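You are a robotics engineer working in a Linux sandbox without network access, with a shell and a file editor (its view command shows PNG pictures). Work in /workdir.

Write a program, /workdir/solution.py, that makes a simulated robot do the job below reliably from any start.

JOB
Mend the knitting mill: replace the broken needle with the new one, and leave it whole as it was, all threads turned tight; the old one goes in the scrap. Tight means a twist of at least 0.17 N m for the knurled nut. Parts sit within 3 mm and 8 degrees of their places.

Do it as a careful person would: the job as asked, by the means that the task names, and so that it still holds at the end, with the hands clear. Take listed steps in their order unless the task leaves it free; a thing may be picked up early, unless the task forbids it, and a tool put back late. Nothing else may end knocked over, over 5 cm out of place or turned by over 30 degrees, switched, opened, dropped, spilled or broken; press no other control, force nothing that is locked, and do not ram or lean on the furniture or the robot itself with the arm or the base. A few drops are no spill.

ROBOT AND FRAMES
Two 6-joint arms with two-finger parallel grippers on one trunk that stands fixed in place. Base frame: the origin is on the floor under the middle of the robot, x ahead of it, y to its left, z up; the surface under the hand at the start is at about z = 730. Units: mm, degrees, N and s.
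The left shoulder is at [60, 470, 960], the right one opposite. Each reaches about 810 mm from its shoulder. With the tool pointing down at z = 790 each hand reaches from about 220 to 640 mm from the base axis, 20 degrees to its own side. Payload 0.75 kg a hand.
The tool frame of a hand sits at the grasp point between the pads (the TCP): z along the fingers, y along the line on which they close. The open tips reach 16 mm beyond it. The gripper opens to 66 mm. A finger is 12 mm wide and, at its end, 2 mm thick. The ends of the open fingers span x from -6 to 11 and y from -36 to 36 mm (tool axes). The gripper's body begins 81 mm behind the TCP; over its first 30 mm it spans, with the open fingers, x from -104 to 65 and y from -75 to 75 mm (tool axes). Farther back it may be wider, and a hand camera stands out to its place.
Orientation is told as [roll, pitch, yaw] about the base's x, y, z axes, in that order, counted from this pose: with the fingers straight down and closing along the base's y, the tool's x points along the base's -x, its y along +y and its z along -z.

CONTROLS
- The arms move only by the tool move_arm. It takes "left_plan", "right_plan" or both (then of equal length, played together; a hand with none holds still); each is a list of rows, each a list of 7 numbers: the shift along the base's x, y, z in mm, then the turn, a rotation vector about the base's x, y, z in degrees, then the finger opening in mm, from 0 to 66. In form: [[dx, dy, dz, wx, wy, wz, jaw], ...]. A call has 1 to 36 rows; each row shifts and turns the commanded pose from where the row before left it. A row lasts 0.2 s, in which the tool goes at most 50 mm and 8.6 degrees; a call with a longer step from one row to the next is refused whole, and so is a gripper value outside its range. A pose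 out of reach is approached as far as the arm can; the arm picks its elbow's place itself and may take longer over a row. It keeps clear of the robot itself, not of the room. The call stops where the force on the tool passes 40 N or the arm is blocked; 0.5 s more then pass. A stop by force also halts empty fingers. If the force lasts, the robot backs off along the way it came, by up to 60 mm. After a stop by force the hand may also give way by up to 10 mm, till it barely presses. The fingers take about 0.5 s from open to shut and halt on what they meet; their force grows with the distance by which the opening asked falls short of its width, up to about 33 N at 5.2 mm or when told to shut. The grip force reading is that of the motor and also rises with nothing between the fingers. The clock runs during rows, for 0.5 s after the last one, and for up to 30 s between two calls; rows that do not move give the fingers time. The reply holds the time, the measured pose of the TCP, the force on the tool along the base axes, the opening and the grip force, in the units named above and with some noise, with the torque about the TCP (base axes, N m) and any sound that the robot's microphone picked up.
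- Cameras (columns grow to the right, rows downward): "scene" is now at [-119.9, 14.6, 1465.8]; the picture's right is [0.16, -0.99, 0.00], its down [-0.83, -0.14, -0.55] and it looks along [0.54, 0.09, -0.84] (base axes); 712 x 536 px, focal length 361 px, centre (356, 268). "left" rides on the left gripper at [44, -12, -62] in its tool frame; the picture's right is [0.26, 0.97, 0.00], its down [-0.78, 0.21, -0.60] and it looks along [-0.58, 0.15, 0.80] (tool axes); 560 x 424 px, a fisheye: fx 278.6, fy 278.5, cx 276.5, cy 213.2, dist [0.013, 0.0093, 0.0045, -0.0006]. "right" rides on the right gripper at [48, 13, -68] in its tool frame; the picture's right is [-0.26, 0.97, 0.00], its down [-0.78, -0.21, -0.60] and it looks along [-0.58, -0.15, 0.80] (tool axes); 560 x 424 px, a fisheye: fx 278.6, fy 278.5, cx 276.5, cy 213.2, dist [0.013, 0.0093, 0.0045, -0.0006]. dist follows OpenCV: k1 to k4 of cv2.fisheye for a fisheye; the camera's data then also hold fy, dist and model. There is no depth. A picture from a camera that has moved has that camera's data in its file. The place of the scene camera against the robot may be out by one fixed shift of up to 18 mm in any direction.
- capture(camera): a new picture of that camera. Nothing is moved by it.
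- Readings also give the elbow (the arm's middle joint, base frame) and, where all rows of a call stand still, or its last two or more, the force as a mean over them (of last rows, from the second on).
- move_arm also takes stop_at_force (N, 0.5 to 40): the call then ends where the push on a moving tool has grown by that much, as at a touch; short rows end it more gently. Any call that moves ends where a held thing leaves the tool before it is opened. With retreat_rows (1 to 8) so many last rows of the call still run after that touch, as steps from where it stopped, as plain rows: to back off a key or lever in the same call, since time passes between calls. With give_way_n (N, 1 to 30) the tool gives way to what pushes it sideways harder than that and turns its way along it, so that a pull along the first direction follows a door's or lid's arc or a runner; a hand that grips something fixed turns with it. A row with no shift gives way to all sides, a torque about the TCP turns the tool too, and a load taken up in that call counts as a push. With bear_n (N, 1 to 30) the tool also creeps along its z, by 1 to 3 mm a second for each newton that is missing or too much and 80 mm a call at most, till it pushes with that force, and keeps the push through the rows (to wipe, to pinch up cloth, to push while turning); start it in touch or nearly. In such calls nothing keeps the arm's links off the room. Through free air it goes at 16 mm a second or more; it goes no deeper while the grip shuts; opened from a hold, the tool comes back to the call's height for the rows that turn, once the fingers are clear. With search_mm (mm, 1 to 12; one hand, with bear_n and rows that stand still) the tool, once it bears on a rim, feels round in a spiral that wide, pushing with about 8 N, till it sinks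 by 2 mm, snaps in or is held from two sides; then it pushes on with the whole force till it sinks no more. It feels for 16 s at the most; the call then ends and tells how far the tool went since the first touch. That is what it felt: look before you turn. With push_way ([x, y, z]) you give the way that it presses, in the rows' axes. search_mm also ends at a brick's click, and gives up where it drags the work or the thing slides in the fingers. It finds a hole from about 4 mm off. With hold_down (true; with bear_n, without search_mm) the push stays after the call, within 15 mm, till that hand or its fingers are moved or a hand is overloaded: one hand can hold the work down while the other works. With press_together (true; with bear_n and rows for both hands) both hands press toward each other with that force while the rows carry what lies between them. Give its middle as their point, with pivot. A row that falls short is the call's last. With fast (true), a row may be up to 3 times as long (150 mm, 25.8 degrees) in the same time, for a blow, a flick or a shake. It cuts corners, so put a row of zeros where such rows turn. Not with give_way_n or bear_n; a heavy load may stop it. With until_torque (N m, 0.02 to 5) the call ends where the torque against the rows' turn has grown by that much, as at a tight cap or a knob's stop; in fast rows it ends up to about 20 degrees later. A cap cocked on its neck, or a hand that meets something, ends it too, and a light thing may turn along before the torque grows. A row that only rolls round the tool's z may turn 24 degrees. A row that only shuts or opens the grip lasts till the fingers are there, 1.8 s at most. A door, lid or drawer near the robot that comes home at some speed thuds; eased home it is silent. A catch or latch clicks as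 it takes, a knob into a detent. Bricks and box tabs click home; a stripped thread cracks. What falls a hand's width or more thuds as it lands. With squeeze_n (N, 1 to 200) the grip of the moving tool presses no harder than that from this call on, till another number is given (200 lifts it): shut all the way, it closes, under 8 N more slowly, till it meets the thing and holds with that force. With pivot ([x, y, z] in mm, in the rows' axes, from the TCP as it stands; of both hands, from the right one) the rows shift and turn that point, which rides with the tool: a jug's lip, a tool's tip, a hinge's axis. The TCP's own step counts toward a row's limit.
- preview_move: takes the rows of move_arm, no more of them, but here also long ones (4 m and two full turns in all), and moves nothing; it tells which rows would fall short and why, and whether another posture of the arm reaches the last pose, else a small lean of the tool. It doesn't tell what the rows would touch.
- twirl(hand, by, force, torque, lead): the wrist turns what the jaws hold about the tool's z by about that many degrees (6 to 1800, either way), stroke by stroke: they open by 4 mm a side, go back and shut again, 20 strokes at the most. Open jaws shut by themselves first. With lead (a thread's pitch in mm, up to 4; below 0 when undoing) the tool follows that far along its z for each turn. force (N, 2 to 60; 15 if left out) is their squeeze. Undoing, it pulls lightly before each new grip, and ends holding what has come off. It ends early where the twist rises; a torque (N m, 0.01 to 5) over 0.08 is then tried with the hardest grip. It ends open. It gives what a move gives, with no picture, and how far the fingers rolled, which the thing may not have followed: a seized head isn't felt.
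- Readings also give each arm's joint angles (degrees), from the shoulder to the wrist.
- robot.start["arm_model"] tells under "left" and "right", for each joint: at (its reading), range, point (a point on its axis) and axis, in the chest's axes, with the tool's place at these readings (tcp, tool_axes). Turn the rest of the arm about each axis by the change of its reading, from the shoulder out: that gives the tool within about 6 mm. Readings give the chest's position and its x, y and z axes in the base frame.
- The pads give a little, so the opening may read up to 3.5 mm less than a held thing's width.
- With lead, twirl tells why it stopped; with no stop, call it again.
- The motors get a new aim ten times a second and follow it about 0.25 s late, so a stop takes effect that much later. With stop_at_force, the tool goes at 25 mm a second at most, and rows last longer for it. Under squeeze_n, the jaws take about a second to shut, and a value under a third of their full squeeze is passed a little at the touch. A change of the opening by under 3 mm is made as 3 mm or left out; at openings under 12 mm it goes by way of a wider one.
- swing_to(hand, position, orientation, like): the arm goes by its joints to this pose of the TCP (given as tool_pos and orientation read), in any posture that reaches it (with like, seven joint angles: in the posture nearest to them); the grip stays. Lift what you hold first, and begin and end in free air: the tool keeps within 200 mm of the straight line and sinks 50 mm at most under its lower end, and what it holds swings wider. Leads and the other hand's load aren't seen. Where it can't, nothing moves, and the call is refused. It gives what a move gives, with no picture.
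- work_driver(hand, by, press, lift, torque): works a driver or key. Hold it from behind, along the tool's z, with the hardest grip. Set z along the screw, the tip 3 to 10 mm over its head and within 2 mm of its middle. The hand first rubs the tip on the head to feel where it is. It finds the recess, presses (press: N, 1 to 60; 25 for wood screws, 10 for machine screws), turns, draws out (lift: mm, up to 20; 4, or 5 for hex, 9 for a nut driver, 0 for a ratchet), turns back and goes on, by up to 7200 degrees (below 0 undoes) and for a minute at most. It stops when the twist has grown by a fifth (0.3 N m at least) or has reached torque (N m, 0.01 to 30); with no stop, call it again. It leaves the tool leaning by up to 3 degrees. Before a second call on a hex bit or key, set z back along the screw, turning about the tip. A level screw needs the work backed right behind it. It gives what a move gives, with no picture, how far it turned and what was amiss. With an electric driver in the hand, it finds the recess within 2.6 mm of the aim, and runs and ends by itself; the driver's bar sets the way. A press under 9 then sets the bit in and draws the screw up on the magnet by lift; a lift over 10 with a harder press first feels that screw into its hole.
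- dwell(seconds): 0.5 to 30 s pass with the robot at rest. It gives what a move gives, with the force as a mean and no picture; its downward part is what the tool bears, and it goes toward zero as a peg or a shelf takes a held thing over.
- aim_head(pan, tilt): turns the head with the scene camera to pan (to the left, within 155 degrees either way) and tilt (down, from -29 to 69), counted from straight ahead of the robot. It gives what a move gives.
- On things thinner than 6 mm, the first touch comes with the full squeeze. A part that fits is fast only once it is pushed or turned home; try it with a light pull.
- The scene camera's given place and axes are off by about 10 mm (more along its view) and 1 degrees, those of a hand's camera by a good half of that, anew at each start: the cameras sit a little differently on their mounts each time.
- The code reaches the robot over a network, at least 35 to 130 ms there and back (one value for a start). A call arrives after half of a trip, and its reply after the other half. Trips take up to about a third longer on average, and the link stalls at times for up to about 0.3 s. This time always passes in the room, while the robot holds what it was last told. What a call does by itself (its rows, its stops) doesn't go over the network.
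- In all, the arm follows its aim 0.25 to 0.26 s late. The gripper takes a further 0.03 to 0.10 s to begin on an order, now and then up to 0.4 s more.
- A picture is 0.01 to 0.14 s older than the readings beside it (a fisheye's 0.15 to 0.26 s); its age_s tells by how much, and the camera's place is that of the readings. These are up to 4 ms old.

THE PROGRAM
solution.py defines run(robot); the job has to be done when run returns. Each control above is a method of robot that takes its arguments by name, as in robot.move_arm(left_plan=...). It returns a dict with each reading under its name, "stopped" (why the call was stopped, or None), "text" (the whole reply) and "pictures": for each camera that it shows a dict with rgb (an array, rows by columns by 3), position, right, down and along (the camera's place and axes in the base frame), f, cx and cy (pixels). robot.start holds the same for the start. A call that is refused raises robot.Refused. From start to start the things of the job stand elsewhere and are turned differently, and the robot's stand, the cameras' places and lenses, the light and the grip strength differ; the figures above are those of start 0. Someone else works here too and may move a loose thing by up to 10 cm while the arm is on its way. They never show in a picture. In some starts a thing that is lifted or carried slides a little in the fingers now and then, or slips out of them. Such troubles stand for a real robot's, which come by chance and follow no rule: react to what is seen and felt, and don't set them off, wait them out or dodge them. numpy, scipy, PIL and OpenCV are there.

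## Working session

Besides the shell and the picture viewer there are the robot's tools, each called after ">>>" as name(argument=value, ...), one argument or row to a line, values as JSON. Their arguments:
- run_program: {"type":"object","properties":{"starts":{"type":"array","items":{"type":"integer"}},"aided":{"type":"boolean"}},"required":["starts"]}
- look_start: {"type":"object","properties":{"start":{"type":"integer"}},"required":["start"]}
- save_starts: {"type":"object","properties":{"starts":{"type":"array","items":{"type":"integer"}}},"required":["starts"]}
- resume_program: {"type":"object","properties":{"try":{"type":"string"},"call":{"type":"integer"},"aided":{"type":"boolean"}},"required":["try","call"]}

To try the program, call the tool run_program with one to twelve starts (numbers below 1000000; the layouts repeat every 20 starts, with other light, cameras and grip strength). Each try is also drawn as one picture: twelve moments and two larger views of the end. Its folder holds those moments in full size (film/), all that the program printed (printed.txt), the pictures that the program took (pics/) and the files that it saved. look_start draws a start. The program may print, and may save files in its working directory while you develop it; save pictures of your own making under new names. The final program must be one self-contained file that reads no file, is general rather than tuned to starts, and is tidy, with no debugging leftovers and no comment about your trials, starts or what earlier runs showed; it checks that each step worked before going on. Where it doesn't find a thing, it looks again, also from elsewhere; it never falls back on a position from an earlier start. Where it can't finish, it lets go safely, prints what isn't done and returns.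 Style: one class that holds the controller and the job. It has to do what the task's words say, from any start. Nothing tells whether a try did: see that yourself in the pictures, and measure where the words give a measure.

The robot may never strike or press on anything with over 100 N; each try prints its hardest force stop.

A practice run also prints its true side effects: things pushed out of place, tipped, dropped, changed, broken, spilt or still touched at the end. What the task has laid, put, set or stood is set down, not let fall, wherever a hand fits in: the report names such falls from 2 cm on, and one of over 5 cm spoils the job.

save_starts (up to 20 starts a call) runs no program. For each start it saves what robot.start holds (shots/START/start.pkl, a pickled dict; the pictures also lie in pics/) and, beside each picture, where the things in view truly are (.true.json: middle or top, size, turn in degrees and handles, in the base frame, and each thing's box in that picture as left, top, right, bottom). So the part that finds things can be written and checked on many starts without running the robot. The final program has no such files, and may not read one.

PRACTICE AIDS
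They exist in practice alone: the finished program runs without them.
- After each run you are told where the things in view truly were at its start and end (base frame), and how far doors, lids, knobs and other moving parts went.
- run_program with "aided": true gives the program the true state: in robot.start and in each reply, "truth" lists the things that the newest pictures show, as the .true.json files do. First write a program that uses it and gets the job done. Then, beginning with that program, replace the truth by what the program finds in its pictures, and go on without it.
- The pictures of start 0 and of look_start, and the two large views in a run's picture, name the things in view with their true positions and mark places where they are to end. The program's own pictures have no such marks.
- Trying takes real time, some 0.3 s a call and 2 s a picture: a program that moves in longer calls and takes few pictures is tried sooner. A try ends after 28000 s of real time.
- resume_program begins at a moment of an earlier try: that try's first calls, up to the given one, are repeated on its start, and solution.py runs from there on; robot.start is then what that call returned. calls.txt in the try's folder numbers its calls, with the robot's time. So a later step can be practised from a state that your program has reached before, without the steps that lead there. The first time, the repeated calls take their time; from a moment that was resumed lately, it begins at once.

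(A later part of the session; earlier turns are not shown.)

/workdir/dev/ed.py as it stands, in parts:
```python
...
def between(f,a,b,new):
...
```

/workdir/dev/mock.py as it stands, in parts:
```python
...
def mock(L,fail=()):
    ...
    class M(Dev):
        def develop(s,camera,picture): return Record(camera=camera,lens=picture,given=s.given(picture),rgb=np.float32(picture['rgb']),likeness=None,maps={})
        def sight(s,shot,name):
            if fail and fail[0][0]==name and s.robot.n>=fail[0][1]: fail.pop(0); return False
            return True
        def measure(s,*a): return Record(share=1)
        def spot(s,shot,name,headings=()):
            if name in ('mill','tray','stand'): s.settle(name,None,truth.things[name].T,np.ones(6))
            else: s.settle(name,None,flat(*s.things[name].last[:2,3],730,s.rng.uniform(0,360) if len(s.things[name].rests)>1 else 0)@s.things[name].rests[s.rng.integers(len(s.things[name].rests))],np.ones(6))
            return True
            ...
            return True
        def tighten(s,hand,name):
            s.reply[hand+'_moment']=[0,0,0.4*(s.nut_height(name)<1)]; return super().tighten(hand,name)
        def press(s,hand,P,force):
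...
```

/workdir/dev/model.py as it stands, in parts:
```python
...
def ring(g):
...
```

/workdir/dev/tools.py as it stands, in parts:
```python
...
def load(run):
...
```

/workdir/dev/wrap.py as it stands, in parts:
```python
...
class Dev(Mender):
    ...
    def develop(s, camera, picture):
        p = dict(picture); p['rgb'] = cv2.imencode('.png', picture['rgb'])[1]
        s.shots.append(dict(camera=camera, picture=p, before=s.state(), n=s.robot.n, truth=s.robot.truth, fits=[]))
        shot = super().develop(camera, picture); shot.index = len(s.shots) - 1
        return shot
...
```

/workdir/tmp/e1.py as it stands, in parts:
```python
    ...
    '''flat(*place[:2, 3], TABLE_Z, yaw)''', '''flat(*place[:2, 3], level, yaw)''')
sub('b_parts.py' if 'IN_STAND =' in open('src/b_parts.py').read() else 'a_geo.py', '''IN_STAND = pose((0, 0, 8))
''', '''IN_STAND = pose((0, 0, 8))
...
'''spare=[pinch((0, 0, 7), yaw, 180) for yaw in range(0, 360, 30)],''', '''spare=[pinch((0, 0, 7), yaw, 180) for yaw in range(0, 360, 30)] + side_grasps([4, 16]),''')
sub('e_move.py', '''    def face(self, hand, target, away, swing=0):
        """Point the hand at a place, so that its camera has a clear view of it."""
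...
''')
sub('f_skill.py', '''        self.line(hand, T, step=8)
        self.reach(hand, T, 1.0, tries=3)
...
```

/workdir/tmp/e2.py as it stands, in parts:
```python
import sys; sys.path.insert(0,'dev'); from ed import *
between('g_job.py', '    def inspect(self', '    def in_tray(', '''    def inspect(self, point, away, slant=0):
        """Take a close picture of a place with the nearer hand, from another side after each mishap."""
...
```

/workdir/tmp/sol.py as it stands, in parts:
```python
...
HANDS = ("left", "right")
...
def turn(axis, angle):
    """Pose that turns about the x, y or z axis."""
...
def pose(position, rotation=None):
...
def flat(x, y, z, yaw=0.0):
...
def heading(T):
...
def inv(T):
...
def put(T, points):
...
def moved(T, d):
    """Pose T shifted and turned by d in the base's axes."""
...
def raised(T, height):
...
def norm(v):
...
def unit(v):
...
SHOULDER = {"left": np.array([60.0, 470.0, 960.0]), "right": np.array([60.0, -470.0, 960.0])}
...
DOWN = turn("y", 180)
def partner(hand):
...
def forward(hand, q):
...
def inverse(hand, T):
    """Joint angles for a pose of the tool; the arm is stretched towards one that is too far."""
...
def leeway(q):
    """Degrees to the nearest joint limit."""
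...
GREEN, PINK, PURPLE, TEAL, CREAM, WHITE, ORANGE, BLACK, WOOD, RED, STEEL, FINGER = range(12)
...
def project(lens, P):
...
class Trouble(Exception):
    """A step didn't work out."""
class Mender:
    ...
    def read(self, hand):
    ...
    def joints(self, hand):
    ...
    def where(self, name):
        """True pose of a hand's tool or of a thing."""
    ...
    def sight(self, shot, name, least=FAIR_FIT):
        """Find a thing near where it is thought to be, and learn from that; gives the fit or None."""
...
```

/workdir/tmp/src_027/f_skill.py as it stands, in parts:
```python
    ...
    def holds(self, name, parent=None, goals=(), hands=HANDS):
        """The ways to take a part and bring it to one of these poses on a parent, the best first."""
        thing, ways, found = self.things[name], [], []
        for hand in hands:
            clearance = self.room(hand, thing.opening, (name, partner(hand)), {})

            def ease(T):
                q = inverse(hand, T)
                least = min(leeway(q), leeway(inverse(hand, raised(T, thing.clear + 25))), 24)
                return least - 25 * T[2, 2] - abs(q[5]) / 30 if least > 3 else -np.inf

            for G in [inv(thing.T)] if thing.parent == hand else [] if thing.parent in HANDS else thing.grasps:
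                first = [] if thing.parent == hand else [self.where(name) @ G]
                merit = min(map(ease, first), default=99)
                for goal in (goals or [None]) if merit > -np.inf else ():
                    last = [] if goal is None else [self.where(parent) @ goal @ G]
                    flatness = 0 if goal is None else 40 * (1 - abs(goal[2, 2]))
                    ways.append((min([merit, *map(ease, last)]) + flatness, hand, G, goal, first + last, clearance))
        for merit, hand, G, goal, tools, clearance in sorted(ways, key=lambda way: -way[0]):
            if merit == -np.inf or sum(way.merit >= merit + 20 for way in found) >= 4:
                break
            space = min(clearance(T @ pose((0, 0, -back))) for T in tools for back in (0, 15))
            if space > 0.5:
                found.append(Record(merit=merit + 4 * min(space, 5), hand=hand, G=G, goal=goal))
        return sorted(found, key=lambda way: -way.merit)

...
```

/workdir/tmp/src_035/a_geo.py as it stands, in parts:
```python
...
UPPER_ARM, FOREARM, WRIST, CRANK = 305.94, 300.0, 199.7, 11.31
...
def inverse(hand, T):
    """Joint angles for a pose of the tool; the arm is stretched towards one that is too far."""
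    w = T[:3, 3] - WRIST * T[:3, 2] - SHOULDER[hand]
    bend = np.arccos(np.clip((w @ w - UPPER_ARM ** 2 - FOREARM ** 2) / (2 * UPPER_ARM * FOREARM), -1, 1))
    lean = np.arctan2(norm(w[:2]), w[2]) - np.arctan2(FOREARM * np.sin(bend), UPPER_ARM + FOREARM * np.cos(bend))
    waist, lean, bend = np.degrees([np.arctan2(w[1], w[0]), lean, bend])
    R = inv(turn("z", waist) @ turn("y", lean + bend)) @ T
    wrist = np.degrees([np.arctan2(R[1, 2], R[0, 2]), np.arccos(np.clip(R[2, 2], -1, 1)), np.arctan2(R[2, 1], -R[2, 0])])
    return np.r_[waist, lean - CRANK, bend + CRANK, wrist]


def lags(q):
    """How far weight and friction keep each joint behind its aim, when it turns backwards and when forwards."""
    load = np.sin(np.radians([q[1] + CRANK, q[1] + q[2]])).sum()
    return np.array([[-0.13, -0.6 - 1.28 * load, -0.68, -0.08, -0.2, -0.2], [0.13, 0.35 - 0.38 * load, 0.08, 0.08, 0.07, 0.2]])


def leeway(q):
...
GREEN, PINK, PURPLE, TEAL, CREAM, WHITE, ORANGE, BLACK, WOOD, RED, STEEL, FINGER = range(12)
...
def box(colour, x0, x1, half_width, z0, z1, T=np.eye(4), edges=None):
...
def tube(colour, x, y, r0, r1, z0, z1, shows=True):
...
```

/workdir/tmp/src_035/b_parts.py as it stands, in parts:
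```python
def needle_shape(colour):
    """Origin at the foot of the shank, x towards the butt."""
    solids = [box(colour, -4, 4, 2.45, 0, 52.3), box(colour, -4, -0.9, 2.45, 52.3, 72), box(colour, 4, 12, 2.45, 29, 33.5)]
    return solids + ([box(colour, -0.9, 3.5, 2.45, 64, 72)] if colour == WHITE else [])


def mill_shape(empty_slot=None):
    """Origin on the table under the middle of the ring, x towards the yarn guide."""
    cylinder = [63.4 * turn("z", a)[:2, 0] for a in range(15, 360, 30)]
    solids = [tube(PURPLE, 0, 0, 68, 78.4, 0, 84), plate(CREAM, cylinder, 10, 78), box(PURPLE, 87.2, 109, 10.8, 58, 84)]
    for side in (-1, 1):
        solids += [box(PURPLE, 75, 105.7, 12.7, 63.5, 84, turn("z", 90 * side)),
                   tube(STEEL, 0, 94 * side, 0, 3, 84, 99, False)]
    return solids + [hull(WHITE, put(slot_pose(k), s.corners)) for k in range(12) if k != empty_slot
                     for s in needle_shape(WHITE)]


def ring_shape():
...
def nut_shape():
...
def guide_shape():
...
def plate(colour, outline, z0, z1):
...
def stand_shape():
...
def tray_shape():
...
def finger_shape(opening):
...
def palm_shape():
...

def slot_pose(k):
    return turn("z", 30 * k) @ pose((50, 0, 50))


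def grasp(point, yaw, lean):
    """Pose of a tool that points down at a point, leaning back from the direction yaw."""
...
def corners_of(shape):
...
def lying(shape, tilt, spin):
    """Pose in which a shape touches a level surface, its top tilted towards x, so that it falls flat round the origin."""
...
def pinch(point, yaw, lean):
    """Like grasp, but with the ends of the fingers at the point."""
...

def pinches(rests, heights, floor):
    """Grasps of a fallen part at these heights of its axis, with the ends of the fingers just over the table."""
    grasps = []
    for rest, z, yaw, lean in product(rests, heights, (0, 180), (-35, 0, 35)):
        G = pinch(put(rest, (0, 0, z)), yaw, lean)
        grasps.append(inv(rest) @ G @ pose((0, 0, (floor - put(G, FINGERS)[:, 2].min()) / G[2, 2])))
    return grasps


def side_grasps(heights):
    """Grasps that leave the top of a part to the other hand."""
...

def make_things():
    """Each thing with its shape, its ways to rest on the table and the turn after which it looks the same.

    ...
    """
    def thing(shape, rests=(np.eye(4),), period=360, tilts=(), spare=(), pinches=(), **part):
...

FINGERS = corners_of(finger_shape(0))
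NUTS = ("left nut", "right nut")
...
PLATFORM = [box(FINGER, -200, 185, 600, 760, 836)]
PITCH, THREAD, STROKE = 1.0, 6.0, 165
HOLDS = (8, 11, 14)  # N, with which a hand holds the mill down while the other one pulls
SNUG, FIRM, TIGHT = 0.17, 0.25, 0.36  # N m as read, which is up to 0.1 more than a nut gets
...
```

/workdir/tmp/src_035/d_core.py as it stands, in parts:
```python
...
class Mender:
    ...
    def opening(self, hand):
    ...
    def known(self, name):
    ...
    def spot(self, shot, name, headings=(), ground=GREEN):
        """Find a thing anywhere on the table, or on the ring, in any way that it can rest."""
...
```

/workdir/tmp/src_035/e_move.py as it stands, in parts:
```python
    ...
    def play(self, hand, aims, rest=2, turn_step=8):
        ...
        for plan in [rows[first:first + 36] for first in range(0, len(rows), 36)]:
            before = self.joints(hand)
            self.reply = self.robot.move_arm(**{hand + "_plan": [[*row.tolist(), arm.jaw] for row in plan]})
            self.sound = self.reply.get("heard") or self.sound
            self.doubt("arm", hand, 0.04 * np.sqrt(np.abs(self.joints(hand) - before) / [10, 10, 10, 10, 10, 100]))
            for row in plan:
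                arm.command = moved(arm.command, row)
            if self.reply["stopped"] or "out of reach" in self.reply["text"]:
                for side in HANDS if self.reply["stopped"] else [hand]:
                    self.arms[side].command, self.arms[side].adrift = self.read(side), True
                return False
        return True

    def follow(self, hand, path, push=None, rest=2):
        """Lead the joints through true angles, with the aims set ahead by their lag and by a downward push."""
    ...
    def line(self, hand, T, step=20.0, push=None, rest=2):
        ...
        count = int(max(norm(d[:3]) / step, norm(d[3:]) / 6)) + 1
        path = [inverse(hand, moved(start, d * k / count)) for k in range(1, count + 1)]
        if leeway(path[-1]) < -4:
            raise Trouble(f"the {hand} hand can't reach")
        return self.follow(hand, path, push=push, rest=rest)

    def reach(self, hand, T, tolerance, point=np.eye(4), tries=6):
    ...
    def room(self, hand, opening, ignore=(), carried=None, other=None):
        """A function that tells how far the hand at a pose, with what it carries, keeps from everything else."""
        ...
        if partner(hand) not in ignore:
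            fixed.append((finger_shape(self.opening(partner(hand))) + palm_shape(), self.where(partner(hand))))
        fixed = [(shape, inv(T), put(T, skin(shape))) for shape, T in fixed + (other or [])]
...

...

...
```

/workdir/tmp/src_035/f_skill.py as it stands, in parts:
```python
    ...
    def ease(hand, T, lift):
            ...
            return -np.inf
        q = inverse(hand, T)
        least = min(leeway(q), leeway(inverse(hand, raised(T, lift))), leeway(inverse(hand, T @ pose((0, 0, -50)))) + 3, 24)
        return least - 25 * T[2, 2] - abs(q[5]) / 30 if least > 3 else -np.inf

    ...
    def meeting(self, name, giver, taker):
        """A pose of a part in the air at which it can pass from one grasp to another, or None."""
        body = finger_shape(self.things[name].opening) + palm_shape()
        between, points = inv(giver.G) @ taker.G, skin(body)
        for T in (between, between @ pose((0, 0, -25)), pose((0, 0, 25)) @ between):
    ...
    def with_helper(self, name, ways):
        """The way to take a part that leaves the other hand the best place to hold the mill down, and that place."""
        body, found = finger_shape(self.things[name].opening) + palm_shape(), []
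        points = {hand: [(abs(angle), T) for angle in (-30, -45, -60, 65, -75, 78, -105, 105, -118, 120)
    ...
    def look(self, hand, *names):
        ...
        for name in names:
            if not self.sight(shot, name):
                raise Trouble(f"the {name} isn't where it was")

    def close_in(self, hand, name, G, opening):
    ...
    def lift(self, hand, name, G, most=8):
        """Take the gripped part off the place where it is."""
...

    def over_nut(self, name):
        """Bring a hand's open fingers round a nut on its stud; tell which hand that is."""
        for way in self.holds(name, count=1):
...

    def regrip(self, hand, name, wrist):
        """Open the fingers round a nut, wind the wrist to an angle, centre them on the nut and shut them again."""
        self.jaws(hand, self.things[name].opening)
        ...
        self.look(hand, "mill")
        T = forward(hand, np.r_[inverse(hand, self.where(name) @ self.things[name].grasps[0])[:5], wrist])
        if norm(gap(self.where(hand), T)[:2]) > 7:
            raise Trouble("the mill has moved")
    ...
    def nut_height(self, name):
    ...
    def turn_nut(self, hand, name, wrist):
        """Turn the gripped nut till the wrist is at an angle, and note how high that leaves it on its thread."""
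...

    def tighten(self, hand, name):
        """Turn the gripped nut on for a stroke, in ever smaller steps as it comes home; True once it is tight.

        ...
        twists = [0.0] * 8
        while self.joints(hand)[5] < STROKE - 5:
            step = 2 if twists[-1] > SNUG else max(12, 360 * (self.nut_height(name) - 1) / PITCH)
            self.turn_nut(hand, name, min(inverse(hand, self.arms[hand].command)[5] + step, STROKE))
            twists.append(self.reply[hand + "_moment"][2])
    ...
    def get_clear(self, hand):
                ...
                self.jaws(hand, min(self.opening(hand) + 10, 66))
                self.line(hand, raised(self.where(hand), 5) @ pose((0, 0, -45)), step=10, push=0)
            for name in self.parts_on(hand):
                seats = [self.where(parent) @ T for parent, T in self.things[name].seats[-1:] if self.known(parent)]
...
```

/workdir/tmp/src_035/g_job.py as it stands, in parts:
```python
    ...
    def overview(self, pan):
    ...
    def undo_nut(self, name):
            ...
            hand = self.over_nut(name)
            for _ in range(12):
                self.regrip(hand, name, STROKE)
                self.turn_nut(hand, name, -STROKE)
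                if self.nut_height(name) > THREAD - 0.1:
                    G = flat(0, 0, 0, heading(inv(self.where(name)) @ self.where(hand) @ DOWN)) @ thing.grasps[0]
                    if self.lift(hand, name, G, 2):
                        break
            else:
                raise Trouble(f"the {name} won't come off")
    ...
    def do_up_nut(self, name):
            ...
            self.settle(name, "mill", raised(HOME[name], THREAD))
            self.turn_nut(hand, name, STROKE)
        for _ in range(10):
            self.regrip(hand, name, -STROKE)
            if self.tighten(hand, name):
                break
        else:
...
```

```bash
cd /workdir && cat > /tmp/e.py <<'E'
import sys; sys.path.insert(0,'dev'); from ed import *
sub('e_move.py','''            before = self.joints(hand)
            self.reply =''','''            before, lead = self.joints(hand), inverse(hand, arm.command) - self.joints(hand)
            self.reply =''',
'''            for row in plan:
                arm.command = moved(arm.command, row)
            if self.reply["stopped"] or "out of reach" in self.reply["text"]:
                for side in HANDS if self.reply["stopped"] else [hand]:
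                    self.arms[side].command, self.arms[side].adrift = self.read(side), True
                return False
        return True
''','''            if self.reply["stopped"]:
                for side in HANDS:
                    self.arms[side].command, self.arms[side].adrift = self.read(side), True
                return False
            if "out of reach" in self.reply["text"]:
                arm.command, arm.adrift = forward(hand, self.joints(hand) + lead), True
                return False
            for row in plan:
                arm.command = moved(arm.command, row)
        return True
''',
'''        path = [inverse(hand, moved(start, d * k / count)) for k in range(1, count + 1)]
        if leeway(path[-1]) < -4:
            raise Trouble(f"the {hand} hand can't reach")
        return self.follow(hand, path, push=push, rest=rest)
''','''        path = [inverse(hand, moved(start, d * k / count)) for k in range(count + 1)]
        if min(map(leeway, path)) < min(-4, leeway(path[0]) - 2):
            raise Trouble(f"the {hand} hand can't reach")
        return self.follow(hand, path[1:], push=push, rest=rest)
''')
sub('f_skill.py','''            if not self.sight(shot, name):
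                raise Trouble(f"the {name} isn't where it was")
''','''            if not self.sight(shot, name) and self.things[name].parent != partner(hand):
                raise Trouble(f"the {name} isn't where it was")
''',
'''    def regrip(self, hand, name, wrist):
''','''    def stroke(self, hand, name):
        """The ends of the wrist's widest sweep over a nut in which the gripper's body keeps off the robot's trunk."""
        q, body = inverse(hand, self.where(name) @ self.things[name].grasps[0]), corners_of(palm_shape())
        angles = np.arange(-STROKE, STROKE + 1, 5)
        ahead = np.array([put(forward(hand, np.r_[q[:5], angle]), body)[:, 0].min() for angle in angles])
        spans = ndimage.label(ahead >= min(TRUNK_X, np.median(ahead)))[0]
        return angles[spans == np.bincount(spans)[1:].argmax() + 1][[0, -1]]

    def regrip(self, hand, name, wrist):
''',
'''        T = forward(hand, np.r_[inverse(hand, self.where(name) @ self.things[name].grasps[0])[:5], wrist])
''','''        T = self.where(name) @ self.nut_grasp(hand, name)
''',
'''    def over_nut(self, name):
''','''    def nut_grasp(self, hand, name):
        """The grasp of a nut from above, with the wrist turned as it is."""
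        return turn("z", heading(inv(self.where(name)) @ self.where(hand) @ DOWN)) @ self.things[name].grasps[0]

    def over_nut(self, name):
''',
'''    def tighten(self, hand, name):
        """Turn the gripped nut on for a stroke,''','''    def tighten(self, hand, name, end):
        """Turn the gripped nut on to the end of a stroke,''',
'''        while self.joints(hand)[5] < STROKE - 5:
''','''        while self.joints(hand)[5] < end - 5 and len(twists) < 90:
''',
'''[5] + step, STROKE))''','''[5] + step, end))''',
'''                self.line(hand, raised(self.where(hand), 5) @ pose((0, 0, -45)), step=10, push=0)
''','''                ways = [raised(self.where(hand), up) @ pose((0, 0, -back)) for up, back in ((5, 45), (40, 0), (0, 0))]
                self.line(hand, max(ways, key=lambda T: min(leeway(inverse(hand, T)), 0)), step=10, push=0)
''')
sub('g_job.py','''            for _ in range(12):
                self.regrip(hand, name, STROKE)
                self.turn_nut(hand, name, -STROKE)
                if self.nut_height(name) > THREAD - 0.1:
                    G = flat(0, 0, 0, heading(inv(self.where(name)) @ self.where(hand) @ DOWN)) @ thing.grasps[0]
                    if self.lift(hand, name, G, 2):
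                        break
''','''            low, high = self.stroke(hand, name)
            for _ in range(MOST_TURNS * 360 // (high - low)):
                self.regrip(hand, name, high)
                self.turn_nut(hand, name, low)
                if self.nut_height(name) > THREAD - 0.1 and self.lift(hand, name, self.nut_grasp(hand, name), 2):
                    break
''','''            self.turn_nut(hand, name, STROKE)
        for _ in range(10):
            self.regrip(hand, name, -STROKE)
            if self.tighten(hand, name):
''','''            self.turn_nut(hand, name, max(self.stroke(hand, name)[1], self.joints(hand)[5]))
        low, high = self.stroke(hand, name)
        for _ in range(MOST_TURNS * 360 // (high - low)):
            self.regrip(hand, name, low)
            if self.tighten(hand, name, high):
''')
sub('b_parts.py','''PITCH, THREAD, STROKE = 1.0, 6.0, 165
''','''TRUNK_X = 118.0
PITCH, THREAD, STROKE, MOST_TURNS = 1.0, 6.0, 165, 11
''')
E
python /tmp/e.py && grep -n "TRUNK_X\|STROKE" src/*.py
```

```text
src/b_parts.py:162:TRUNK_X = 118.0
src/b_parts.py:163:PITCH, THREAD, STROKE, MOST_TURNS = 1.0, 6.0, 165, 11
src/f_skill.py:363:        angles = np.arange(-STROKE, STROKE + 1, 5)
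src/f_skill.py:365:        spans = ndimage.label(ahead >= min(TRUNK_X, np.median(ahead)))[0]
```

```bash
cd /workdir && awk 'length>120 {print FILENAME":"FNR": "length}' src/*.py | tr '\n' ' '; cat > dev/unused.py <<'E'
import ast,glob,re,collections
src=''.join(open(f).read() for f in sorted(glob.glob('/workdir/src/[a-z]_*.py')))
t=ast.parse(src)
loads=collections.Counter([n.id for n in ast.walk(t) if isinstance(n,ast.Name) and isinstance(n.ctx,ast.Load)]+[n.attr for n in ast.walk(t) if isinstance(n,ast.Attribute) and isinstance(n.ctx,ast.Load)])
for n in ast.walk(t):
    if isinstance(n,ast.FunctionDef):
        if not loads[n.name]: print('unused def',n.name)
        l={m.id for m in ast.walk(n) if isinstance(m,ast.Name) and isinstance(m.ctx,ast.Load)}
        s={m.id for m in ast.walk(n) if isinstance(m,ast.Name) and isinstance(m.ctx,ast.Store)}|{a.arg for a in n.args.args}
        u=s-l-{'_','self'}
        if u: print(n.name,u)
for n in t.body:
    if isinstance(n,ast.Assign):
        for m in ast.walk(n):
            if isinstance(m,ast.Name) and isinstance(m.ctx,ast.Store) and not loads[m.id]: print('unused const',m.id)
import builtins
defined=set(dir(builtins))|{n.id for n in ast.walk(t) if isinstance(n,ast.Name) and isinstance(n.ctx,ast.Store)}|{n.name for n in ast.walk(t) if isinstance(n,(ast.FunctionDef,ast.ClassDef))}|{a.arg for a in ast.walk(t) if isinstance(a,ast.arg)}|{a.asname or a.name for n in ast.walk(t) if isinstance(n,(ast.Import,ast.ImportFrom)) for a in n.names}|{n.name for n in ast.walk(t) if isinstance(n,ast.ExceptHandler)}
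print('undefined',{n.id for n in ast.walk(t) if isinstance(n,ast.Name)}-defined)
E
echo; python dev/unused.py; sed -i 's/def sight(s,shot,name):/def sight(s,shot,name,*a):/; s/def spot(s,shot,name,headings=()):/def spot(s,shot,name,headings=(),ground=0):/; s/def tighten(s,hand,name):/def tighten(s,hand,name,end):/; s/super().tighten(hand,name)/super().tighten(hand,name,end)/' dev/mock.py; ls runs/022*/log.pkl runs/010*/log.pkl; timeout 500 python dev/mock.py 2 19
```

```text
src/a_geo.py:123: 121 src/a_geo.py:130: 127 src/b_parts.py:3: 123 src/b_parts.py:92: 122 src/b_parts.py:121: 173 src/b_parts.py:130: 126 src/b_parts.py:132: 125 src/b_parts.py:149: 128 src/b_parts.py:150: 127 src/d_core.py:165: 123 src/e_move.py:7: 122 src/e_move.py:85: 124 src/f_skill.py:9: 124 src/f_skill.py:22: 123 src/f_skill.py:49: 130 src/f_skill.py:392: 121 src/g_job.py:13: 122 src/g_job.py:15: 122 src/g_job.py:126: 121 
unused def run
unused def __init__
undefined set()
runs/010_start0/log.pkl
runs/022_start0/log.pkl
ring goal 0 58
The mill is mended.
layout 2 calls 417 cpu 10

ring goal 0 56
The mill is mended.
layout 19 calls 397 cpu 13
```

```bash
cd /workdir && cat > /tmp/e.py <<'E'
import sys; sys.path.insert(0,'dev'); from ed import *
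sub('a_geo.py','''    wrist = np.degrees([np.arctan2(R[1, 2], R[0, 2]), np.arccos(np.clip(R[2, 2], -1, 1)), np.arctan2(R[2, 1], -R[2, 0])])
    return np.r_[waist, lean - CRANK, bend + CRANK, wrist]
''','''    wrist = np.arctan2(R[1, 2], R[0, 2]), np.arccos(np.clip(R[2, 2], -1, 1)), np.arctan2(R[2, 1], -R[2, 0])
    return np.r_[waist, lean - CRANK, bend + CRANK, np.degrees(wrist)]
''','''    return np.array([[-0.13, -0.6 - 1.28 * load, -0.68, -0.08, -0.2, -0.2], [0.13, 0.35 - 0.38 * load, 0.08, 0.08, 0.07, 0.2]])
''','''    return np.array([[-0.13, -0.6 - 1.28 * load, -0.68, -0.08, -0.2, -0.2],
                     [0.13, 0.35 - 0.38 * load, 0.08, 0.08, 0.07, 0.2]])
''')
sub('b_parts.py','''    solids = [tube(PURPLE, 0, 0, 68, 78.4, 0, 84), plate(CREAM, cylinder, 10, 78), box(PURPLE, 87.2, 109, 10.8, 58, 84)]
''' if False else '''    solids = [tube(PURPLE, 0, 0, 68, 78.4, 0, 84),''','''    solids = [tube(PURPLE, 0, 0, 68, 78.4, 0, 84),''')
E
python /tmp/e.py; awk 'length>120 {print FILENAME":"FNR": "$0}' src/*.py
```

```text
src/b_parts.py:3:     solids = [box(colour, -4, 4, 2.45, 0, 52.3), box(colour, -4, -0.9, 2.45, 52.3, 72), box(colour, 4, 12, 2.45, 29, 33.5)]
src/b_parts.py:92:     """Pose in which a shape touches a level surface, its top tilted towards x, so that it falls flat round the origin."""
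src/b_parts.py:121:     widths in these and the opening of the fingers for it, and the poses in which it may be let go, each with the rest that follows. Over its seat it has the height at which
src/b_parts.py:130:     things = {"mill": thing(mill_shape()), "stand": thing(stand_shape(), period=180), "tray": thing(tray_shape(), period=180)}
src/b_parts.py:132:     things["guide"] = thing(guide_shape(), rests, tilts=(62, 45), widths=[12, 15], opening=28, clear=20, mouth=20, inside=15,
src/b_parts.py:149:         things[name] = thing(shape, rests, tilts=(90, 62, 45, 30), widths=[4.5, 7.5], opening=16, clear=28, mouth=28, inside=22,
src/b_parts.py:150:                              grasps=grasps + [pinch((0, 0, 44), yaw, lean) for yaw in (90, -90) for lean in range(-24, 33, 8)],
src/d_core.py:165:         spread = np.mean([norm(project(shot.lens, put(D, corners)) - project(shot.lens, put(T, corners))) for D in jitter])
src/e_move.py:7:         place, angles = T[:3, 3].round(1), Rotation.from_matrix((T @ DOWN)[:3, :3]).as_euler("xyz", degrees=True).round(1)
src/e_move.py:85:         mine = [(finger_shape(opening) + palm_shape(), np.eye(4))] + [(self.things[n].shape, T) for n, T in carried.items()]
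src/f_skill.py:9:         least = min(leeway(q), leeway(inverse(hand, raised(T, lift))), leeway(inverse(hand, T @ pose((0, 0, -50)))) + 3, 24)
src/f_skill.py:22:             clearance, held = self.room(hand, thing.opening, (name, partner(hand)), {}), thing.parent == hand and not taker
src/f_skill.py:49:         inward = [(turns @ way.G[:3, 2]) @ unit(np.array([1, -2 * np.sign(SHOULDER[way.hand][1]), -2])) for way in (giver, taker)]
src/f_skill.py:392:         """Turn the gripped nut on to the end of a stroke, in ever smaller steps as it comes home; True once it is tight.
src/g_job.py:13:         headings = list(heading(self.where(name)) + np.arange(-60, 61, 30)) if self.known(name) and name == "mill" else ()
src/g_job.py:15:             if self.known(name) and self.sight(self.overview(pan), name) or self.spot(self.overview(pan), name, headings):
src/g_job.py:126:         """Pull the yarn guide, with the other hand on the mill, and park it in its socket, turned away from the ring."""
```

```bash
cd /workdir && cat > /tmp/e.py <<'E'
import sys; sys.path.insert(0,'dev'); from ed import *
sub('b_parts.py','''    solids = [box(colour, -4, 4, 2.45, 0, 52.3), box(colour, -4, -0.9, 2.45, 52.3, 72), box(colour, 4, 12, 2.45, 29, 33.5)]
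    return solids + ([box(colour, -0.9, 3.5, 2.45, 64, 72)] if colour == WHITE else [])
''','''    pieces = [(-4, 4, 0, 52.3), (-4, -0.9, 52.3, 72), (4, 12, 29, 33.5)] + [(-0.9, 3.5, 64, 72)] * (colour == WHITE)
    return [box(colour, x0, x1, 2.45, z0, z1) for x0, x1, z0, z1 in pieces]
''','''    """Origin at the foot of the shank, x towards the butt."""
''','''    """Origin at the foot of the shank, x towards the butt; only a whole needle, which is white, has a hook."""
''',
'''    """Pose in which a shape touches a level surface, its top tilted towards x, so that it falls flat round the origin."""
''','''    """Pose in which a shape touches a level surface, its top tilted towards x, to fall flat round the origin."""
''')
between('b_parts.py','def make_things():','FINGERS = ','''def describe(shape, rests=(np.eye(4),), period=360, tilts=(), spare=(), pinches=(), **handling):
    """The record of a thing.

    rests: its ways to rest on the table; period: the turn after which it looks the same.
    lays: poses in which it may be let go, upright or at one of the tilts, each with the rest that follows.
    grasps: those that can fit it; spare: those for handing it over; pinches: those for picking it up after a fall.
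    widths: what the fingers read when they hold it; opening: how far they open for it.
    clear, mouth, inside: heights over its seat at which it is free, enters the seat, and is surely in.
    parent, T: what it is on and its pose there; seats, last: where to look for it once it is lost.
    """
    lays = [(rest, rest) for rest in rests]
    lays += [(lying(shape, tilt, spin), rests[spin < 0]) for tilt in tilts for spin in (90, -90, 0, -180)]
    return Record(shape=shape, rests=rests, period=period, lays=lays, spare=spare, pinches=pinches,
                  parent=None, T=None, seats=[], last=None, **handling)


def make_guide():
    rests = [lying(guide_shape(), 90, spin) for spin in (90, -90, 0)]
    grasps = [grasp((0, 0, 54), yaw, lean) for yaw in (0, 180) for lean in range(-16, 50, 8)]
    return describe(guide_shape(), rests, tilts=(62, 45), grasps=grasps, spare=side_grasps([8, 27]),
                    pinches=low_pinches(rests, [10, 40], 4), widths=[12, 15], opening=28, clear=20, mouth=20, inside=15)


def make_ring():
    grasps = [turn("z", tab) @ grasp((74, 0, 28), yaw, lean)
              for tab in (220, 40) for yaw in (90, -90) for lean in range(0, 50, 8)]
    return describe(ring_shape(), period=180, grasps=grasps, widths=[5], opening=13, clear=38, mouth=15, inside=7)


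def make_nut():
    rests, yaws = [lying(nut_shape(), tilt, 0) for tilt in (0, 90, 180)], range(0, 360, 30)
    grasps = [grasp((0, 0, 24), yaw, 0) for yaw in yaws]
    spare = [pinch((0, 0, 7), yaw, 180) for yaw in yaws] + side_grasps([4, 16])
    pinches = low_pinches(rests[1:2], [3], 3)
    pinches += [pinch((0, 0, 15), yaw, lean) @ pose((0, 0, 6)) for yaw in yaws for lean in (-30, 30)]
    return describe(nut_shape(), rests, period=30, grasps=grasps, spare=spare, pinches=pinches,
                    widths=[14.5, 22], opening=38, clear=9, mouth=9, inside=6.5)


def make_needle(colour):
    rests = [lying(needle_shape(colour), 90, spin) for spin in (90, -90, 180)]
    grasps = [grasp((0, 0, 58), yaw, lean) for yaw in (0, 180) for lean in range(-16, 60, 8)]
    grasps += [pinch((0, 0, 44), yaw, lean) for yaw in (90, -90) for lean in range(-24, 33, 8)]
    return describe(needle_shape(colour), rests, tilts=(90, 62, 45, 30), grasps=grasps, spare=side_grasps([9, 26]),
                    pinches=low_pinches(rests, [14, 44], 1), widths=[4.5, 7.5], opening=16,
                    clear=28, mouth=28, inside=22)


def make_things():
    return {"mill": describe(mill_shape()), "stand": describe(stand_shape(), period=180),
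            "tray": describe(tray_shape(), period=180), "guide": make_guide(), "ring": make_ring(),
            "left nut": make_nut(), "right nut": make_nut(),
            "old needle": make_needle(ORANGE), "new needle": make_needle(WHITE)}


''')
sub('b_parts.py','def pinches(rests','def low_pinches(rests')
sub('d_core.py','''        spread = np.mean([norm(project(shot.lens, put(D, corners)) - project(shot.lens, put(T, corners))) for D in jitter])
''','''        pixels = project(shot.lens, put(T, corners))
        spread = np.mean([norm(project(shot.lens, put(D, corners)) - pixels) for D in jitter])
''')
sub('e_move.py','''        place, angles = T[:3, 3].round(1), Rotation.from_matrix((T @ DOWN)[:3, :3]).as_euler("xyz", degrees=True).round(1)
''','''        place = T[:3, 3].round(1)
        angles = Rotation.from_matrix((T @ DOWN)[:3, :3]).as_euler("xyz", degrees=True).round(1)
''','''        mine = [(finger_shape(opening) + palm_shape(), np.eye(4))] + [(self.things[n].shape, T) for n, T in carried.items()]
''','''        mine = [(hand_shape(opening), np.eye(4))] + [(self.things[name].shape, T) for name, T in carried.items()]
''','''(finger_shape(self.opening(partner(hand))) + palm_shape(), self''','''(hand_shape(self.opening(partner(hand))), self''')
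sub('b_parts.py','''def slot_pose(k):''','''def hand_shape(opening):
    return finger_shape(opening) + palm_shape()


def slot_pose(k):''')
sub('f_skill.py','''        q = inverse(hand, T)
        least = min(leeway(q), leeway(inverse(hand, raised(T, lift))), leeway(inverse(hand, T @ pose((0, 0, -50)))) + 3, 24)
''','''        q, above, behind = (inverse(hand, P) for P in (T, raised(T, lift), T @ pose((0, 0, -50))))
        least = min(leeway(q), leeway(above), leeway(behind) + 3, 24)
''','''            clearance, held = self.room(hand, thing.opening, (name, partner(hand)), {}), thing.parent == hand and not taker
''','''            clearance = self.room(hand, thing.opening, (name, partner(hand)), {})
            held = thing.parent == hand and not taker
''','''        inward = [(turns @ way.G[:3, 2]) @ unit(np.array([1, -2 * np.sign(SHOULDER[way.hand][1]), -2])) for way in (giver, taker)]
''','''        inward = [(turns @ way.G[:3, 2]) @ [1, -2 * np.sign(SHOULDER[way.hand][1]), -2] for way in (giver, taker)]
''','''        body = finger_shape(self.things[name].opening) + palm_shape()
''','''        body = hand_shape(self.things[name].opening)
''','''finger_shape(self.things[name].opening) + palm_shape(), []''','''hand_shape(self.things[name].opening), []''',
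'''Turn the gripped nut on to the end of a stroke, in ever smaller steps as it comes home; True once it is tight.''','''Turn the gripped nut to a stroke's end, in ever smaller steps as it comes home; True once it is tight.''')
sub('g_job.py','''        headings = list(heading(self.where(name)) + np.arange(-60, 61, 30)) if self.known(name) and name == "mill" else ()
        for pan in (0, 20, -20):
            if self.known(name) and self.sight(self.overview(pan), name) or self.spot(self.overview(pan), name, headings):
                return
''','''        headings = []
        if name == "mill" and self.known(name):
            headings = [heading(self.where(name)) + angle for angle in range(-60, 61, 30)]
        for shot in map(self.overview, (0, 20, -20)):
            if self.known(name) and self.sight(shot, name) or self.spot(shot, name, headings):
                return
''','''Pull the yarn guide, with the other hand on the mill, and park it in its socket, turned away from the ring.''','''Pull the yarn guide, with the other hand on the mill, and rest it in its socket, turned off the ring.''')
E
python /tmp/e.py; awk 'length>120 {print FILENAME":"FNR": "$0}' src/*.py; python dev/unused.py; sed -i "s/cv2.imencode('.png', picture\['rgb'\])/cv2.imencode('.jpg', picture['rgb'], [cv2.IMWRITE_JPEG_QUALITY, 96, cv2.IMWRITE_JPEG_SAMPLING_FACTOR, cv2.IMWRITE_JPEG_SAMPLING_FACTOR_444])/" dev/wrap.py; python - <<'E'
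import cv2,pickle
p=pickle.load(open('/workdir/shots/0/start.pkl','rb'))['pictures']
for k in p: print(k,len(cv2.imencode('.jpg', p[k]['rgb'], [cv2.IMWRITE_JPEG_QUALITY, 96, cv2.IMWRITE_JPEG_SAMPLING_FACTOR, cv2.IMWRITE_JPEG_SAMPLING_FACTOR_444])[1]),len(cv2.imencode('.png',p[k]['rgb'])[1]))
E
timeout 500 python dev/mock.py 2 7; python dev/build.py dev/full.py; df -h /workdir | tail -1; du -sh runs
```

```text
unused def run
unused def __init__
undefined set()
scene 124318 472749
right 96043 368239
left 77559 304947
ring goal 0 58
The mill is mended.
layout 2 calls 417 cpu 10

ring goal 0 57
The mill is mended.
layout 7 calls 369 cpu 8

/dev/vda        252G  2.2G   79G   3% /
647M	runs
```

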